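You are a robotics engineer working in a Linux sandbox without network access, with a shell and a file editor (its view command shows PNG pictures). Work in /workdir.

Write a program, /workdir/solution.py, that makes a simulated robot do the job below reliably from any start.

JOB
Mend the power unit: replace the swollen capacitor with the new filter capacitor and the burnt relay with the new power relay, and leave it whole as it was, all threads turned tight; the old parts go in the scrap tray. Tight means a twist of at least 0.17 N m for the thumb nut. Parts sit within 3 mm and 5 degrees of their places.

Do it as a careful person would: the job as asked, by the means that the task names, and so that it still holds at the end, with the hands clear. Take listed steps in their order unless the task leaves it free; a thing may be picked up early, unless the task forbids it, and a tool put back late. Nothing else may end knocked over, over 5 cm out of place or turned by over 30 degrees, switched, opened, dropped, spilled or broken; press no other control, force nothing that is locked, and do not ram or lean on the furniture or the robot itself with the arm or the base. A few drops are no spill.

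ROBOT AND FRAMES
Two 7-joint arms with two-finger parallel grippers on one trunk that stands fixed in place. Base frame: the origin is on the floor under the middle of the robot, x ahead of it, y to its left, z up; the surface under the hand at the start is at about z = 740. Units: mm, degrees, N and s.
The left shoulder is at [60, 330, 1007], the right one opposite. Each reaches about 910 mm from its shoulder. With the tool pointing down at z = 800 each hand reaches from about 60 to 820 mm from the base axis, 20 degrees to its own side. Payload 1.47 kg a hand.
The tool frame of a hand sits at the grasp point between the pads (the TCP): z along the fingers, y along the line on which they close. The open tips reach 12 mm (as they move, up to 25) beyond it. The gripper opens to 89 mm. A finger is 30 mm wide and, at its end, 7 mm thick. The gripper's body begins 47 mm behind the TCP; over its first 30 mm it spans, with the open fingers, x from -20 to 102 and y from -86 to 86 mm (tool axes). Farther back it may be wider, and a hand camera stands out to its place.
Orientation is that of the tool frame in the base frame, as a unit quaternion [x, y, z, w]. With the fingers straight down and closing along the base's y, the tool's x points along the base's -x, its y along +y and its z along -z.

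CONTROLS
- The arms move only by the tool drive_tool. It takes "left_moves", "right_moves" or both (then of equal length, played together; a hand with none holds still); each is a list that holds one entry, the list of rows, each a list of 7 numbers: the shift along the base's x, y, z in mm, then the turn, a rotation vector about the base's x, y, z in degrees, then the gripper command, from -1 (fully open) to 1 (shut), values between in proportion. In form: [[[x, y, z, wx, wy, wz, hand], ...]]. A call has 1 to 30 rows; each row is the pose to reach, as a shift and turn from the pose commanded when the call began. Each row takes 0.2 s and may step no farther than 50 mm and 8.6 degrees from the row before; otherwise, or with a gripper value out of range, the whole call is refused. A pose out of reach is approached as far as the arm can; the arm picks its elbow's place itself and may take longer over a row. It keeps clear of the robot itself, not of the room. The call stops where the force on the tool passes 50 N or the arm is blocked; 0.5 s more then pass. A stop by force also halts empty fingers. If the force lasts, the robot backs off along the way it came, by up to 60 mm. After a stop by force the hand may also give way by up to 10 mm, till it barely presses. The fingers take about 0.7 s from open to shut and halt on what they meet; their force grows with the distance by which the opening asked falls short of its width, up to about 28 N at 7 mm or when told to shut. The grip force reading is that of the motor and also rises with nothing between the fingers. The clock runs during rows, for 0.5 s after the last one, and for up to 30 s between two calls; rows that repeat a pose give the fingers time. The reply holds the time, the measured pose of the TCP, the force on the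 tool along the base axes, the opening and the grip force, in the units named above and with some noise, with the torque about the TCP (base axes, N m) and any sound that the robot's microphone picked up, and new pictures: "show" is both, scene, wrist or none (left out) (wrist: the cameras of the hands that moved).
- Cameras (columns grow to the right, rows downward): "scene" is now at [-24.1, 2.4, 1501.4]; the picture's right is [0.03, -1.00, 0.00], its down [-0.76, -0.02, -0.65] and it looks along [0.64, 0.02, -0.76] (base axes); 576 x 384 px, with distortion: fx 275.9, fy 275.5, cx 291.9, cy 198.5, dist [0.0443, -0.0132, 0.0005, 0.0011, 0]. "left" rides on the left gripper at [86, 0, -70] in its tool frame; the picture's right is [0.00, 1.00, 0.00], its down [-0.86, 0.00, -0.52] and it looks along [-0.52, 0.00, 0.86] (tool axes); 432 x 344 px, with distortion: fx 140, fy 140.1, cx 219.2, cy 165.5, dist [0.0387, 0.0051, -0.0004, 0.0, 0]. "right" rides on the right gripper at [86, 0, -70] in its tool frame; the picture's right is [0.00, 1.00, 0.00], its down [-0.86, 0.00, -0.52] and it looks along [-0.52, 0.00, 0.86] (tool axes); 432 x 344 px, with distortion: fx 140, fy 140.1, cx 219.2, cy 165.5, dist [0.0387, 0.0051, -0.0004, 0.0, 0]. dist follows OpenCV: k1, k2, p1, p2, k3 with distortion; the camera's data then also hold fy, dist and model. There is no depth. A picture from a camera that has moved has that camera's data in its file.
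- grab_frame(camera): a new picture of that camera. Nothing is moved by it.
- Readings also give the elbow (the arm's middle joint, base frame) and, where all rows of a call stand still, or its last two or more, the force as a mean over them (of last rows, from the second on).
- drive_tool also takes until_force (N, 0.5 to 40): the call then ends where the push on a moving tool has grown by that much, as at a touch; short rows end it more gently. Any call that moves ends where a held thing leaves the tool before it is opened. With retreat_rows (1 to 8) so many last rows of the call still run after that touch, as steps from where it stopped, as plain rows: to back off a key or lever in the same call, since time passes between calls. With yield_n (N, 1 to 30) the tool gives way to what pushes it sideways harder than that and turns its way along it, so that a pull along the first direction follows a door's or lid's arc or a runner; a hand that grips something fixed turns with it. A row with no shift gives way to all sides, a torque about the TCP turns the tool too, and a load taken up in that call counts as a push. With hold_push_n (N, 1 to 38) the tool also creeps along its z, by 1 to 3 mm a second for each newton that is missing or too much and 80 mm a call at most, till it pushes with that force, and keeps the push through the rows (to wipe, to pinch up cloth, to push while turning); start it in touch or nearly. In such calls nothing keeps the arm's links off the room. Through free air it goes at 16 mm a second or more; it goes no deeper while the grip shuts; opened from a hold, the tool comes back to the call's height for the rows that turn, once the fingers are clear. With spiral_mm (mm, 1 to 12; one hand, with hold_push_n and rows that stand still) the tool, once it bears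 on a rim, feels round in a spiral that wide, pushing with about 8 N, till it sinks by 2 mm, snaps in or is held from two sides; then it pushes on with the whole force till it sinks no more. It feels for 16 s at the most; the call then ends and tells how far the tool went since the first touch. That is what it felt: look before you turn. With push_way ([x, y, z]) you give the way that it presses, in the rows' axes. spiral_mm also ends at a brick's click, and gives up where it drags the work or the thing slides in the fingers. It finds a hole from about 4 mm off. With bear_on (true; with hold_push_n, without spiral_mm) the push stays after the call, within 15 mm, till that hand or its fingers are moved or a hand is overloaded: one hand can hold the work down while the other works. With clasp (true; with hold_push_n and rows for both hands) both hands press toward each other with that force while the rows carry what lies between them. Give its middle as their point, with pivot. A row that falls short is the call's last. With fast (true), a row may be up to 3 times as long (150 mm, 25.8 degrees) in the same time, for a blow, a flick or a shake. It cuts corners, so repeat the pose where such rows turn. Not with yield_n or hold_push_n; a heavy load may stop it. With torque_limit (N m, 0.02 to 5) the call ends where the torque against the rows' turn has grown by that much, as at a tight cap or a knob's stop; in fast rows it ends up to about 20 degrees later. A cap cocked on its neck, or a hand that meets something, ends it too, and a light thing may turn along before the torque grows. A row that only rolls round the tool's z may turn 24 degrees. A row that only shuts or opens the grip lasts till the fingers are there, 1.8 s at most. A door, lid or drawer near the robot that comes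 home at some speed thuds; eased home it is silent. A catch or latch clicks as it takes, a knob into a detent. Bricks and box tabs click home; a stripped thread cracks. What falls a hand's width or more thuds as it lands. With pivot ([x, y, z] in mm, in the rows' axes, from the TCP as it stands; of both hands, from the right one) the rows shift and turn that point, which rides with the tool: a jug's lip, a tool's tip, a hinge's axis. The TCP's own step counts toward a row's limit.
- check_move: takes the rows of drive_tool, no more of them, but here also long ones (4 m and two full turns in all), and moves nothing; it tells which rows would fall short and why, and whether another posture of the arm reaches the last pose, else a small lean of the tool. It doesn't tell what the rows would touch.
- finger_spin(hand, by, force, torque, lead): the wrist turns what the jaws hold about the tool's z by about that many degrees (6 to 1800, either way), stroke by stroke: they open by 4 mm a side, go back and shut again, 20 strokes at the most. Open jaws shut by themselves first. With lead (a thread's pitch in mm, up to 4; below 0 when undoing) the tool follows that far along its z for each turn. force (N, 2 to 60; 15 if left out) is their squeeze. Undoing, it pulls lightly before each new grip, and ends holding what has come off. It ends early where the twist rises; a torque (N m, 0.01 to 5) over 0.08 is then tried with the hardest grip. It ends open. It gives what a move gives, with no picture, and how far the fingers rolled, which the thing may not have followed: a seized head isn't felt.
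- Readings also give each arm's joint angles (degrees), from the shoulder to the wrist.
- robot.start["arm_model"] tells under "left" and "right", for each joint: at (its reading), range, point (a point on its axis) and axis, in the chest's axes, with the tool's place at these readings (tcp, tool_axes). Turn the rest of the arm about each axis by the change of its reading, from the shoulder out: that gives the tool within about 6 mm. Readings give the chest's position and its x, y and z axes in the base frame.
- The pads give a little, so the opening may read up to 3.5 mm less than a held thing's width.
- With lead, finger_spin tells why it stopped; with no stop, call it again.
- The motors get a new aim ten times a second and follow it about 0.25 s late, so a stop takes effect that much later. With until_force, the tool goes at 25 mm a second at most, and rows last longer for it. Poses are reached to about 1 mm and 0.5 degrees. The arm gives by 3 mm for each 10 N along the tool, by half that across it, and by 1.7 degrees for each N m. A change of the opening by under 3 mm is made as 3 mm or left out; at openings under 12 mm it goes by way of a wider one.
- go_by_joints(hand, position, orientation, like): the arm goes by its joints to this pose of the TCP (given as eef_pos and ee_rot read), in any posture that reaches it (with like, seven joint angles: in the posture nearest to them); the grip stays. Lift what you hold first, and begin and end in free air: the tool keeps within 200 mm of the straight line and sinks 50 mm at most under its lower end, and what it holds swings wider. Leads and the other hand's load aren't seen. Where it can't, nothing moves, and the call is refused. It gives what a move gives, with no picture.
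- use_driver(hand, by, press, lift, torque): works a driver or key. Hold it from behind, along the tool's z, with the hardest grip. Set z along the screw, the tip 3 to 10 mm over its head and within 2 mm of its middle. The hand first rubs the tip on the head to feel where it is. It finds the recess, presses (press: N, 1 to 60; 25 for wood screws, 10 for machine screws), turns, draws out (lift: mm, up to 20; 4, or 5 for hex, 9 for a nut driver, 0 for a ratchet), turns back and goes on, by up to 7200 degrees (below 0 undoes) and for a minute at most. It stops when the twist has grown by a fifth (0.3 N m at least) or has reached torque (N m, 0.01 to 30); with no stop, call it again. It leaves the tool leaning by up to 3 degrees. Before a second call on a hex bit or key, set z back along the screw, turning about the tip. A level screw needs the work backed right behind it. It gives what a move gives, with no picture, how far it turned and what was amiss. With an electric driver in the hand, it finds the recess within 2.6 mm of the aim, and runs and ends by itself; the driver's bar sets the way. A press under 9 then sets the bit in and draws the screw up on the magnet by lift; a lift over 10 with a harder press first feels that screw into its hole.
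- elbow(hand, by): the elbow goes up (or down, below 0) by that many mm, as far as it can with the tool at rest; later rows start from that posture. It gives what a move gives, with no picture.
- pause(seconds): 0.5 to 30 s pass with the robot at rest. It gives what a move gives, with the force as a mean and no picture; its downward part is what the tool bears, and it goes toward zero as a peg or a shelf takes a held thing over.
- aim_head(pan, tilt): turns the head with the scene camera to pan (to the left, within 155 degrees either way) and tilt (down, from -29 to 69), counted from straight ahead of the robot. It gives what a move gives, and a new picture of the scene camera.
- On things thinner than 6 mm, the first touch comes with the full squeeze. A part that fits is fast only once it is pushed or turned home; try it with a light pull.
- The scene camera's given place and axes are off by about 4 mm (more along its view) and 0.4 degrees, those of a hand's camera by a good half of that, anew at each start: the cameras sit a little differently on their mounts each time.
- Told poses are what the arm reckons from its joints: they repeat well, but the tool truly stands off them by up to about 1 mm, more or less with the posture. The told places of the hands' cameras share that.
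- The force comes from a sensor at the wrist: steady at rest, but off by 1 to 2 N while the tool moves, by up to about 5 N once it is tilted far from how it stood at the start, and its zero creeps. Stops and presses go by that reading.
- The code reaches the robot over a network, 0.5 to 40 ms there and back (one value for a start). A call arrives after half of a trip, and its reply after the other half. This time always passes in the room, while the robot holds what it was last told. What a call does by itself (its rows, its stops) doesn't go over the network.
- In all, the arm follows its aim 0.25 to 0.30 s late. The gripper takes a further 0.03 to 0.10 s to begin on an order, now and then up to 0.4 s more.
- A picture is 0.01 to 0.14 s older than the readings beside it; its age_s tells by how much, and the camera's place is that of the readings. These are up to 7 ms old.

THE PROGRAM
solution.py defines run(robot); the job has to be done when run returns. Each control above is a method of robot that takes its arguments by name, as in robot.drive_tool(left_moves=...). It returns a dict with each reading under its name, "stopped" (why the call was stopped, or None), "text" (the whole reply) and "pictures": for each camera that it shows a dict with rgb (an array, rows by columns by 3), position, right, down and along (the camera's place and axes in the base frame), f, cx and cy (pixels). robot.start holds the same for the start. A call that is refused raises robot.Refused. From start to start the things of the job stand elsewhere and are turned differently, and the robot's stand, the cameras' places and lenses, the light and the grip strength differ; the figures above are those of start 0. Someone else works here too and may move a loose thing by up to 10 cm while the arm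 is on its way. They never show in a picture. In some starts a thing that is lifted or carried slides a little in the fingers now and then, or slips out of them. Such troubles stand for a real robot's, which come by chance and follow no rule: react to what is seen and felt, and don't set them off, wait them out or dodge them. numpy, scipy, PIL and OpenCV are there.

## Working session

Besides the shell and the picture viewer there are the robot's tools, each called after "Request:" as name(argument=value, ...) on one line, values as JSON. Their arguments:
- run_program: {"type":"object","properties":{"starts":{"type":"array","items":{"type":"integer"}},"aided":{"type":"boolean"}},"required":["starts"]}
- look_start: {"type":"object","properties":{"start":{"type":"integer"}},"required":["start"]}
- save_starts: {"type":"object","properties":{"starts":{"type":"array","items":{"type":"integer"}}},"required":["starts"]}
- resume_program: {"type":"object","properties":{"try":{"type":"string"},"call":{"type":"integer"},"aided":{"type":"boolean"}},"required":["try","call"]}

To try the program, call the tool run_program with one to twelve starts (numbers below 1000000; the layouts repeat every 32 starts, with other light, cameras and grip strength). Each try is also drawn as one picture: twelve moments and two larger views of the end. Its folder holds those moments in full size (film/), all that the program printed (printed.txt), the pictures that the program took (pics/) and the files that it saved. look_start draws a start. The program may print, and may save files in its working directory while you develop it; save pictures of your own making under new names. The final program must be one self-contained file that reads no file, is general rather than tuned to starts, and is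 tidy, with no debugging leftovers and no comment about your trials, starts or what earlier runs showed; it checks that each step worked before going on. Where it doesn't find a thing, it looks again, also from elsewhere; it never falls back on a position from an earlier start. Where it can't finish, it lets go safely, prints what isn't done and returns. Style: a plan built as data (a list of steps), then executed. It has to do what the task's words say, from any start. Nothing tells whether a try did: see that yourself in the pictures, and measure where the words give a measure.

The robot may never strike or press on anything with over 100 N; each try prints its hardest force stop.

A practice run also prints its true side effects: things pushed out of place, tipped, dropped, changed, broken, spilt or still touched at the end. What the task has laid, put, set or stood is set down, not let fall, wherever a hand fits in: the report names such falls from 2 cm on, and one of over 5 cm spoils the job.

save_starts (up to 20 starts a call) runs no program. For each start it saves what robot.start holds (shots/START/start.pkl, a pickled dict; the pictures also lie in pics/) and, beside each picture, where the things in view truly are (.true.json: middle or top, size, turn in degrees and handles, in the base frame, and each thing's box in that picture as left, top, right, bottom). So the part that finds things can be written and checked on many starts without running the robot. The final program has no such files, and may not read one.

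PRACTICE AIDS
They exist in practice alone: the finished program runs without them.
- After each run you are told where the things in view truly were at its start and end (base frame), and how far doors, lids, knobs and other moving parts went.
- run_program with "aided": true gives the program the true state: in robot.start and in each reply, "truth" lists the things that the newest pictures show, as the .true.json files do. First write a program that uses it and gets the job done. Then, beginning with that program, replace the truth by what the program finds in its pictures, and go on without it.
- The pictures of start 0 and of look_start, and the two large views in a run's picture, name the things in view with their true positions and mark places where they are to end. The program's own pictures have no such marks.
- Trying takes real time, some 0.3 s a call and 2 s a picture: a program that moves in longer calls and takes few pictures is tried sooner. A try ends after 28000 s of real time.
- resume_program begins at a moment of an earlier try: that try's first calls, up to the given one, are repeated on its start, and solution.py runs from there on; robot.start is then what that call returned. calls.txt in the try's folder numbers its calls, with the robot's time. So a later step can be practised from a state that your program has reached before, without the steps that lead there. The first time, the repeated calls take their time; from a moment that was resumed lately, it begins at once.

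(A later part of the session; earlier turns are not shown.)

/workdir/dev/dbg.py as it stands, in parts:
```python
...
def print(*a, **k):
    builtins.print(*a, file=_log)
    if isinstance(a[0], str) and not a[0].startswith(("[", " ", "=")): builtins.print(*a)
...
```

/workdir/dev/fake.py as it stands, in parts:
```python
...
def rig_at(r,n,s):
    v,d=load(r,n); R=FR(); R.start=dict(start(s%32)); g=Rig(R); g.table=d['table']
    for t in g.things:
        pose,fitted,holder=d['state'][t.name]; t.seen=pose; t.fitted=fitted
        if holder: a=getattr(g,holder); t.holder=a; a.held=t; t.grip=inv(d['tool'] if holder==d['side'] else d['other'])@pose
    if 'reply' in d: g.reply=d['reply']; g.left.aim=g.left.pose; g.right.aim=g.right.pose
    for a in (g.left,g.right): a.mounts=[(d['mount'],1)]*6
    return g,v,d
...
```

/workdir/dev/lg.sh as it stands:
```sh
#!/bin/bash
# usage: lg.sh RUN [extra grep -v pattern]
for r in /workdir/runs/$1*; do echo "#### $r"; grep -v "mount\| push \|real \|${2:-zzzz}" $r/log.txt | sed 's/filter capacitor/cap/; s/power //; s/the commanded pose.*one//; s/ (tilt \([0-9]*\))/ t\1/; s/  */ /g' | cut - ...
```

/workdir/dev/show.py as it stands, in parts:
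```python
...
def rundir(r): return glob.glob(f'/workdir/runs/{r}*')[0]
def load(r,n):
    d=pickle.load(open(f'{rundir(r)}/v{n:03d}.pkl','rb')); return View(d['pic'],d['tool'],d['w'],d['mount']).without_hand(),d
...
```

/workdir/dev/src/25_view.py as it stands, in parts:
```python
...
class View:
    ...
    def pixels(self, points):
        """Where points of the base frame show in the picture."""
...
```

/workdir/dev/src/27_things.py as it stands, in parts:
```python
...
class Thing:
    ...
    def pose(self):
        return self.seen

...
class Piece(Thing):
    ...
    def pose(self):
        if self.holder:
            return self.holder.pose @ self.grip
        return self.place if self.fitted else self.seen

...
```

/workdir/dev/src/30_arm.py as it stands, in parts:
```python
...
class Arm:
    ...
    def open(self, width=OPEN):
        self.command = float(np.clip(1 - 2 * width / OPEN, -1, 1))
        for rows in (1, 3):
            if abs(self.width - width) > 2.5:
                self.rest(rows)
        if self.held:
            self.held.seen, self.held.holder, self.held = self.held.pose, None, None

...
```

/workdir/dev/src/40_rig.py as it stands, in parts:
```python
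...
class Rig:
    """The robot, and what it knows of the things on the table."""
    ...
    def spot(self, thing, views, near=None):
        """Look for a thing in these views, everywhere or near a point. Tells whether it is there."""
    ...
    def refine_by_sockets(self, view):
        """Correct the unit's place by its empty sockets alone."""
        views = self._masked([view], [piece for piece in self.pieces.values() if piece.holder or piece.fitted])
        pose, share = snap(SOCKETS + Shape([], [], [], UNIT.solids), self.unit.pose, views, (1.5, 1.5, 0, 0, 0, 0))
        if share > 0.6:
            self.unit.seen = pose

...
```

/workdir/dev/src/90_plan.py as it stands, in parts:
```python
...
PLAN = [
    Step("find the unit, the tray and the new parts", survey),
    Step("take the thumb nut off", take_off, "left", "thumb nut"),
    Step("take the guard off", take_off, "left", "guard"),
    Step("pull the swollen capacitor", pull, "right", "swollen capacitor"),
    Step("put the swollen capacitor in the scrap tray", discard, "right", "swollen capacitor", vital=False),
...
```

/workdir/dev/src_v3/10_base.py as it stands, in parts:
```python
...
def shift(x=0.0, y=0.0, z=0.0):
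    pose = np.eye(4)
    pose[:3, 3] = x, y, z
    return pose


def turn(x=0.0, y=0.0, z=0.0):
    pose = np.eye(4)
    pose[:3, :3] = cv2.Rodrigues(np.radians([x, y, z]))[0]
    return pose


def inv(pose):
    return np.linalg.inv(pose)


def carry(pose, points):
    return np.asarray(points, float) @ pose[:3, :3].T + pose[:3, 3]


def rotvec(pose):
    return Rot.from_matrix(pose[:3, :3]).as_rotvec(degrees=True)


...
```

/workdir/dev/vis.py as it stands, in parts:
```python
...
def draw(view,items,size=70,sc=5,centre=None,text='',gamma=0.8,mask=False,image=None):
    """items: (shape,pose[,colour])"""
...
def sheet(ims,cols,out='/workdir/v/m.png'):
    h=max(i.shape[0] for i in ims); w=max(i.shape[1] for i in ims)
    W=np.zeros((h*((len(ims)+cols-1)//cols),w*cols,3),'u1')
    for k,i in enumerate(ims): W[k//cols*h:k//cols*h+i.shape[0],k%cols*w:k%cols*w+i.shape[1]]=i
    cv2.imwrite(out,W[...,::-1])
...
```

```bash
cd /workdir/dev; ./lg.sh 029 | grep "DROP\|slipped\|pick\|Can't\|####\|Trace\|Error"
```

```text
#### /workdir/runs/029_start0
 pick left ('use', array([-0.9, -2.7, 35.5]))
 DROP cap 10 0 None (array([ -1.5, 24.1, -14.8]), 90)
 pick left ('use', array([ 1.4, -1.4, -90.4]))
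 DROP cap 25 20 None (array([ 13. , 10.9, -30.1]), 90)
 pick left ('use', array([ 0.9, -1.3, -69.9]))
 DROP cap 25 0 None (array([-39.7, 19.2, -29.6]), 90)
 pick left ('use', array([ -0.7, 0.6, -93.2]))
 DROP cap 50 30 None (array([ 27.9, 72.9, -55.7]), 90)
 pick left None
 pick right None
 slipped neither hand can get at the cap
 pick left None
 pick right None
 slipped neither hand can get at the cap
 pick left ('use', array([ 0.8, -0.5, 21.9]))
 DROP relay 25 20 None (array([ 1.2, -10.8, -32.5]), 90)
 pick left ('use', array([ 7.5, 6.4, -90. ]))
 DROP relay 50 30 None (array([-19.3, -86.8, -50.8]), 0)
 pick left ('tip', array([ 5.4, 43.8, 12.7]))
 pick left ('use', array([ 0.2, -1.6, 0.1]))
 DROP relay 50 10 None (array([ 38.2, 33.8, -50.8]), 180)
 pick left None
 pick right None
 slipped neither hand can get at the relay
 pick left None
 pick right None
 slipped neither hand can get at the relay
#### /workdir/runs/029_start3
 pick left ('use', array([-0.6, -1.6, 44.9]))
 DROP cap 10 0 None (array([ -0.5, 27.8, -14.4]), 90)
 pick left ('use', array([ 0.8, -0.8, -89.9]))
 DROP cap 25 20 None (array([-12.8, 93.9, -30.3]), 90)
 slipped the cap isn't where it was
 slipped the cap isn't where it was
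 slipped the cap isn't where it was
 pick left ('use', array([ 0.3, -0.1, -143.2]))
 DROP cap 100 20 thud (array([-27.1, 99.8, -98.3]), 180)
 pick left ('use', array([ -5.3, 9. , 128.2]))
 DROP relay 25 20 None (array([ 14.6, -16.3, -31.8]), 90)
 pick left ('move', array([ 9.3, 13.8, 66.5]))
 pick left ('use', array([-1. , -0.4, 90.5]))
 DROP relay 50 30 None (array([ 5.2, -9.2, -56.8]), 90)
 pick left ('use', array([-14.1, 16.8, -82.6]))
 DROP relay 50 10 None (array([ 27. , 182.1, -57. ]), 90)
 pick left ('use', array([ 1.4, -1.1, -124. ]))
 DROP relay 100 20 thud (array([ 19.5, -2.6, -107.3]), 90)
 feel pick_up short 5.0
 pick left ('use', array([-14.6, 17.1, -76.6]))
 DROP relay 140 20 thud (array([ -60.8, -39.5, -141. ]), 180)
```

```bash
cd /workdir/dev; ./lg.sh 029_start3 | grep -v "traced\|held\|shut\|carried" | sed -n 8,45p | cut -c1-170
```

```text
== cap [9 13s]
[17 29s] v3 spot cap at [662. 348.7 753.9] yaw -135.5 tilt 90 ERR [ 0. -0.3 -1.1] yaw -0.5 t90 [1.48, 1.47, 1.19] 0.8s
[24 42s] v4 spot cap at [662.7 349.8 753.9] yaw -135.2 tilt 91 ERR [ 0.7 0.8 -1.1] yaw -0.2 t90 [1.66, 1.64, 1.64] 0.9s
 pick left ('use', array([-0.6, -1.6, 44.9]))
 DROP cap 10 0 None (array([ -0.5, 27.8, -14.4]), 90)
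[43 71s] v7 spot cap at [542.3 68.5 755.2] yaw 90.1 tilt 90 ERR [-1.7 0.5 0.2] yaw -89.9 t90 [1.53, 1.34, 0.73] 1.4s
[46 74s] v8 spot cap at [542.6 68.5 755.3] yaw 90.7 tilt 90 ERR [-1.4 0.5 0.3] yaw -89.3 t90 [1.45, 1.45, 1.44] 1.8s
[50 80s] v9 spot cap at [543.4 68.6 755.1] yaw 89.8 tilt 91 ERR [-0.6 0.6 0.1] yaw -90.2 t90 [1.56, 1.36, 1.32] 2.1s
 pick left ('use', array([ 0.8, -0.8, -89.9]))
 DROP cap 25 20 None (array([-12.8, 93.9, -30.3]), 90)
[67 104s] v12 spot cap at [530.9 135.7 754.7] yaw -147.9 tilt 90 ERR [-1.1 1.7 -0.3] yaw -94.9 t90 [1.12, 1.03, 1.0] 1.0s
[70 107s] v13 spot cap at [538. 138.3 754.9] yaw 35.6 tilt 90 ERR [ 6. 4.3 -0.1] yaw 88.6 t90 [1.53, 1.53, 1.44] 1.9s
[74 114s] v14 spot cap none [0.62, 0.57, 0.54] 1.1s
 slipped the cap isn't where it was
[79 123s] v15 spot cap at [537. 139.3 754.9] yaw 32.3 tilt 90 ERR [ 5. 5.3 -0.1] yaw 85.3 t90 [1.46, 1.0, 0.86] 1.8s
[82 126s] v16 spot cap at [538.1 138.3 754.9] yaw 35.2 tilt 90 ERR [ 6.1 4.3 -0.1] yaw 88.2 t90 [1.53, 1.48, 1.37] 2.1s
[86 134s] v17 spot cap none [0.59, 0.53, 0.51] 1.0s
 slipped the cap isn't where it was
[91 142s] v18 spot cap at [536.9 138.9 755. ] yaw 31.2 tilt 90 ERR [ 4.9 4.9 -0. ] yaw 84.2 t90 [1.44, 1.44, 0.99] 1.7s
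[94 146s] v19 spot cap at [537.7 138.3 755.3] yaw 35.6 tilt 90 ERR [5.7 4.3 0.3] yaw 88.6 t90 [1.56, 1.55, 1.5] 2.0s
[98 154s] v20 spot cap none [0.63, 0.62, 0.51] 1.1s
 slipped the cap isn't where it was
[103 162s] v21 spot cap at [537.6 138.3 754.9] yaw 33.1 tilt 90 ERR [ 5.6 4.3 -0.1] yaw 86.1 t90 [1.47, 0.94, 0.92] 1.7s
[106 166s] v22 spot cap at [538. 138.1 754.9] yaw 36.0 tilt 90 ERR [ 6. 4.1 -0.1] yaw 89.0 t90 [1.65, 1.5, 1.49] 2.0s
[110 173s] v23 spot cap at [538.7 139.5 755.2] yaw 36.5 tilt 90 ERR [6.7 5.5 0.2] yaw 89.5 t90 [0.91, 0.84, 0.45] 1.1s
 pick left ('use', array([ 0.3, -0.1, -143.2]))
[120 190s] drive_tool {'heard': 'thud'} None z 864.7 w 58.5
 DROP cap 100 20 thud (array([-27.1, 99.8, -98.3]), 180)
== relay [123 192s]
[127 196s] v26 spot relay at [780.6 219.4 753.5] yaw -53.3 tilt 90 ERR [-1.4 1.4 0.5] yaw -0.3 t90 [1.66, 1.62, 1.55] 0.6s
[132 204s] v27 spot relay at [782.8 217.2 754.2] yaw -51.6 tilt 90 ERR [ 0.8 -0.8 1.2] yaw 1.4 t90 [1.6, 1.58, 1.54] 0.6s
 pick left ('use', array([ -5.3, 9. , 128.2]))
 DROP relay 25 20 None (array([ 14.6, -16.3, -31.8]), 90)
[152 232s] v30 spot relay at [558.1 22.9 753.5] yaw 67.3 tilt 90 ERR [-1.9 -0.1 0.5] yaw 0.3 t90 [1.65, 1.38, 1.38] 0.6s
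[155 234s] v31 spot relay at [558.8 23.2 753.8] yaw 67.4 tilt 90 ERR [-1.2 0.2 0.8] yaw 0.4 t90 [1.75, 1.75, 1.74] 0.7s
[160 243s] v32 spot relay at [559.2 20.4 754.4] yaw 66.8 tilt 90 ERR [-0.8 -2.6 1.4] yaw -0.2 t90 [1.76, 1.76, 1.76] 0.7s
 pick left ('move', array([ 9.3, 13.8, 66.5]))
 feel set_down short 16.1
```

```bash
cd /workdir/dev; python3 - <<'E'
from show import *
ims=[]
for r,ns in (('029_start3',(12,13,14,22,23,8,9)),('028_start27',(7,8,11,12)),('028_start9',(3,))):
  for n in ns:
    v,d=load(r,n); c=v.pixels(np.array(d['truth']['filter capacitor']['centre'])); ims.append(draw(v,[],60,6,centre=c,text=f'{r} {n}'))
sheet(ims,4)
E
```

```text
(no output)
```

View /workdir/v/m.png

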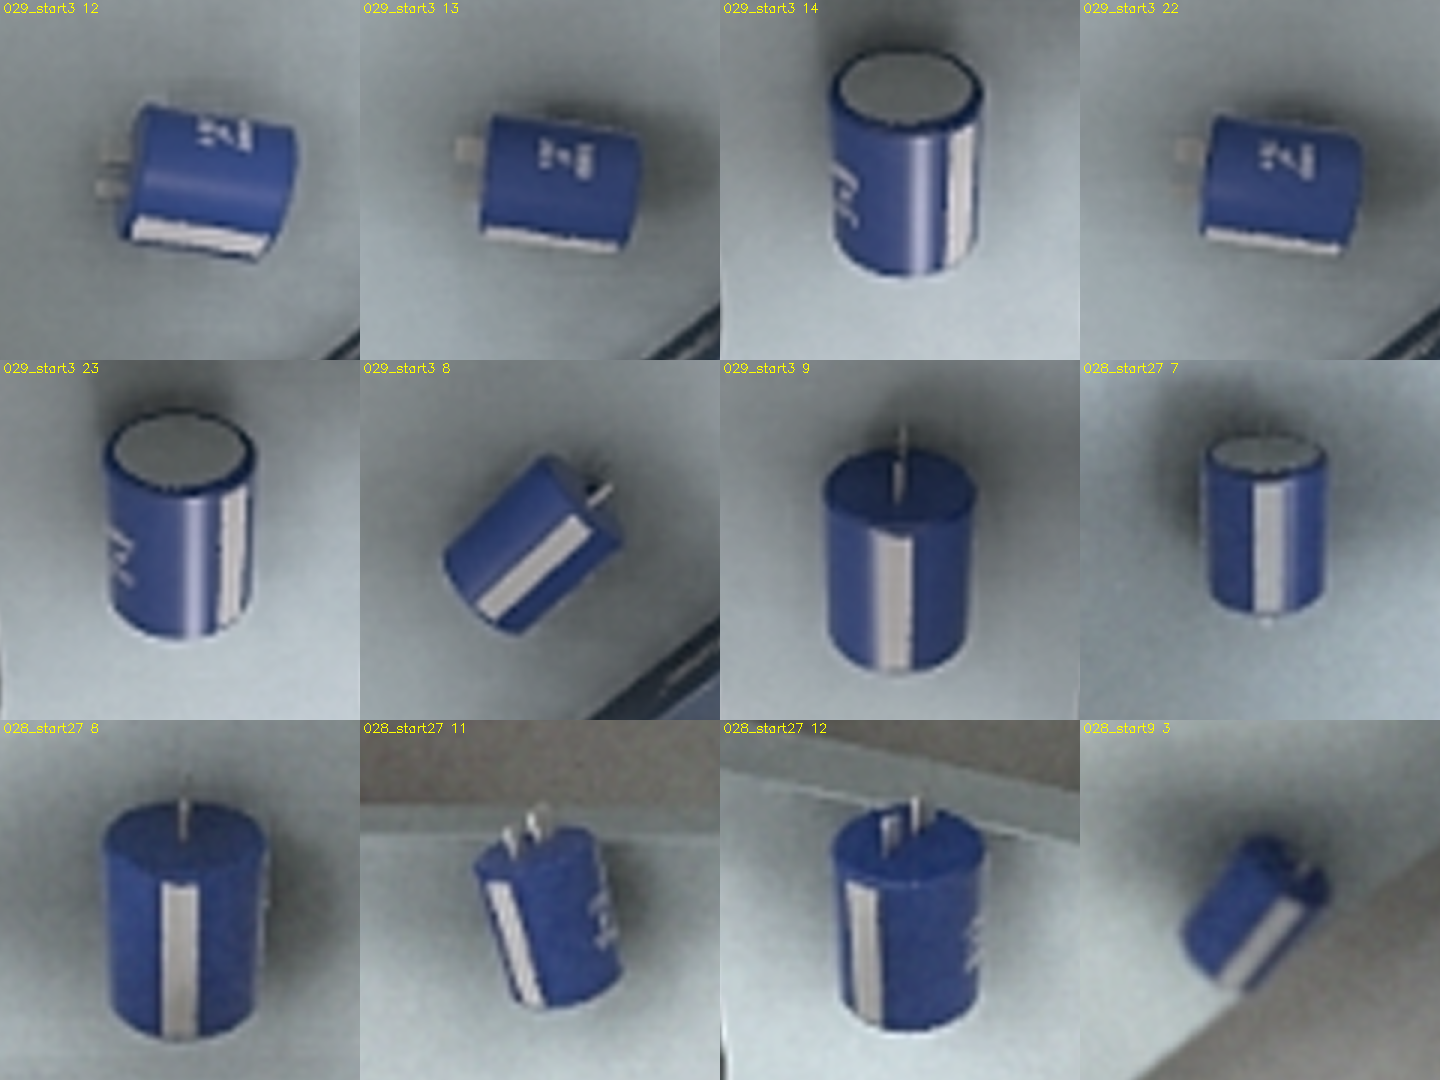

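```bash
cd /workdir/dev
cp -r src src_v4; cat > ub.py <<'E'
from fake import *
for r in ('016_start1','018_start1','021_start1','022_start0','023_start0','024_start0','026_start2'):
    prev=None
    for f in sorted(glob.glob(rundir(r)+'/v[0-9][0-9][0-9].pkl')):
        n=int(f[-7:-4]); d=pickle.load(open(f,'rb'))
        held=[k for k,s in d['state'].items() if s[2]==d['side']]
        U=d['state']['power unit'][0]
        if not held or U is None or np.linalg.norm(d['tool'][:2,3]-carry(U,(0,-48,0))[:2])>60 or d['tool'][2,3]>897: continue
        g,v,d=rig_at(r,n,int(r.split('start')[1])); out=''
        for dx,dy,a in((0,0,0),(2,-2,1)):
            g.unit.seen=shift(dx,dy)@U@turn(z=a); sc=[]; s0=Rig._settle
            def s1(*a,**k):
                o=s0(g,*a,**k); sc.append(o[1]); return o
            g._settle=s1
            ok=g.spot(g.unit,[v],g.unit.middle); out+=' | %.2f'%max(sc)
            if ok:
                out+=' %s %.1f'%((carry(g.unit.pose,(0,-48,37))-carry(U,(0,-48,37))).round(1),rotvec(g.unit.pose@inv(U))[2])
                if g.pieces[held[0]].pins: g.refine_by_sockets(v); out+=' %s'%(carry(g.unit.pose,(0,-48,37))-carry(U,(0,-48,37))).round(1)[:2]
        print(r,n,held[0][-5:],'z%.0f'%d['tool'][2,3],out)
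E
export OMP_NUM_THREADS=1 OPENBLAS_NUM_THREADS=1; python3 ub.py; python3 -c "
import pickle; L=pickle.load(open('layouts.pkl','rb')); print(type(L), L[0])" | cut -c1-900
```

```text
016_start1 42 citor z885  | 1.56 [-2.7 -1.1 -0.4] -0.7 [-2.8 -1. ] | 1.56 [-2.7 -1.1 -0.4] -0.7 [-2.8 -1. ]
016_start1 43 citor z885  | 1.33 [-0.6 -1.6 -0.2] 0.2 [-3.  -1.6] | 1.39 [-3.3 -1.1 -0.9] -0.8 [-3.3 -0.9]
018_start1 38 citor z891  | 1.58 [-2.4 -1.2 -0.3] -0.9 [-2.6 -1.1] | 1.58 [-2.3 -1.2 -0.3] -0.8 [-2.6 -1.1]
018_start1 39 citor z885  | 1.31 [-2.7 -1.  -0.5] -1.0 [-2.7 -0.9] | 1.31 [-0.6 -1.6 -0.2] 0.1 [-2.5 -1.5]
022_start0 14 citor z856  | 1.22 [-0.  -0.1 -0.1] 0.0 [-0.2 -0.1] | 1.05 [ 3.1 -1.3  0.2] 1.5 [ 0.  -1.2]
024_start0 16 citor z856  | 1.20 [ 0.2  0.1 -0.5] 0.1 [-0.1  0.2] | 1.20 [ 0.1  0.2 -0.6] 0.1 [-0.2  0.2]
024_start0 25 relay z894  | 1.78 [-2.2 -0.5 -0.1] -0.6 [-2.3 -0.3] | 1.79 [-2.2 -0.5 -0.2] -0.6 [-2.3 -0.3]
024_start0 26 relay z851  | 1.74 [ 0.4  0.2 -0.3] 0.1 [0.3 0.3] | 1.74 [ 0.4  0.2 -0.3] 0.1 [0.3 0.3]
024_start0 29 guard z895  | 1.17 [-0.4 -0.2 -0.1] -0.3 | 1.31 [-0.3 -0.2  0.1] -0.2
024_start0 30 guard z851  | 1.21 [-0.3 -0.7  0.3] 0.0 | 1.21 [-0.3 -0.8  0.3] 0.0
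024_start0 34 b nut z886  | 1.24 [-0.  -0.   0.2] -0.0 | 1.24 [-0.  -0.   0.1] -0.0
026_start2 16 citor z857  | 1.19 [-0.2  0.1 -0.6] -0.1 [-0.4  0.1] | 1.14 [ 3.1 -1.2  0.1] 1.4 [-0.1 -1. ]
026_start2 26 relay z848  | 1.73 [ 0.2 -0.1 -0. ] -0.1 [ 0.2 -0. ] | 1.72 [ 0.1 -0.1 -0.1] -0.1 [ 0.2 -0. ]
026_start2 30 guard z857  | 1.23 [-0.3  0.5 -0.3] -0.1 | 1.16 [-0.4 -0.2 -0. ] -0.1
026_start2 38 b nut z885  | 1.14 [-0.   0.4  0.3] -0.0 | 1.15 [0.  0.4 0.3] -0.0Traceback (most recent call last):
  File "<string>", line 2, in <module>
    import pickle; L=pickle.load(open('layouts.pkl','rb')); print(type(L), L[0])
                                                                           ~^^^
KeyError: 0
```

```bash
cd /workdir/dev; python3 - <<'E'
import pickle; L=pickle.load(open('layouts.pkl','rb')); k=list(L)[:3]; print(k, str(L[k[0]])[:300])
from show import *
ims=[]
for r in ('024_start0','026_start2','025_start2','022_start0'):
  for f in sorted(glob.glob(rundir(r)+'/v[0-9][0-9][0-9].pkl')):
    n=int(f[-7:-4]); v,d=load(r,n); t=d['truth'].get('thumb nut')
    if t and not d['state']['thumb nut'][1]:
        c=np.array(t['centre']); dist=np.linalg.norm(c-v.eye)
        if dist<235 and (0<v.pixels(c)).all() and (v.pixels(c)<(432,300)).all(): ims.append(draw(v,[],int(6000/dist),240/int(6000/dist),centre=v.pixels(c),text=f'{r} {n} {dist:.0f}'))
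sheet(ims[:18],6); print(len(ims))
E
```

```text
[(0, 'unit'), (0, 'tray'), (0, 'poster')] [[ 9.99999654e-01  8.32165169e-04 -1.08488622e-08  6.12937720e+02]
 [-8.32165169e-04  9.99999654e-01  1.15988118e-08  8.15296244e+01]
 [ 1.08585106e-08 -1.15897798e-08  1.00000000e+00  7.40000000e+02]
 [ 0.00000000e+00  0.00000000e+00  0.00000000e+00  1.00000000e+00]]
20
```

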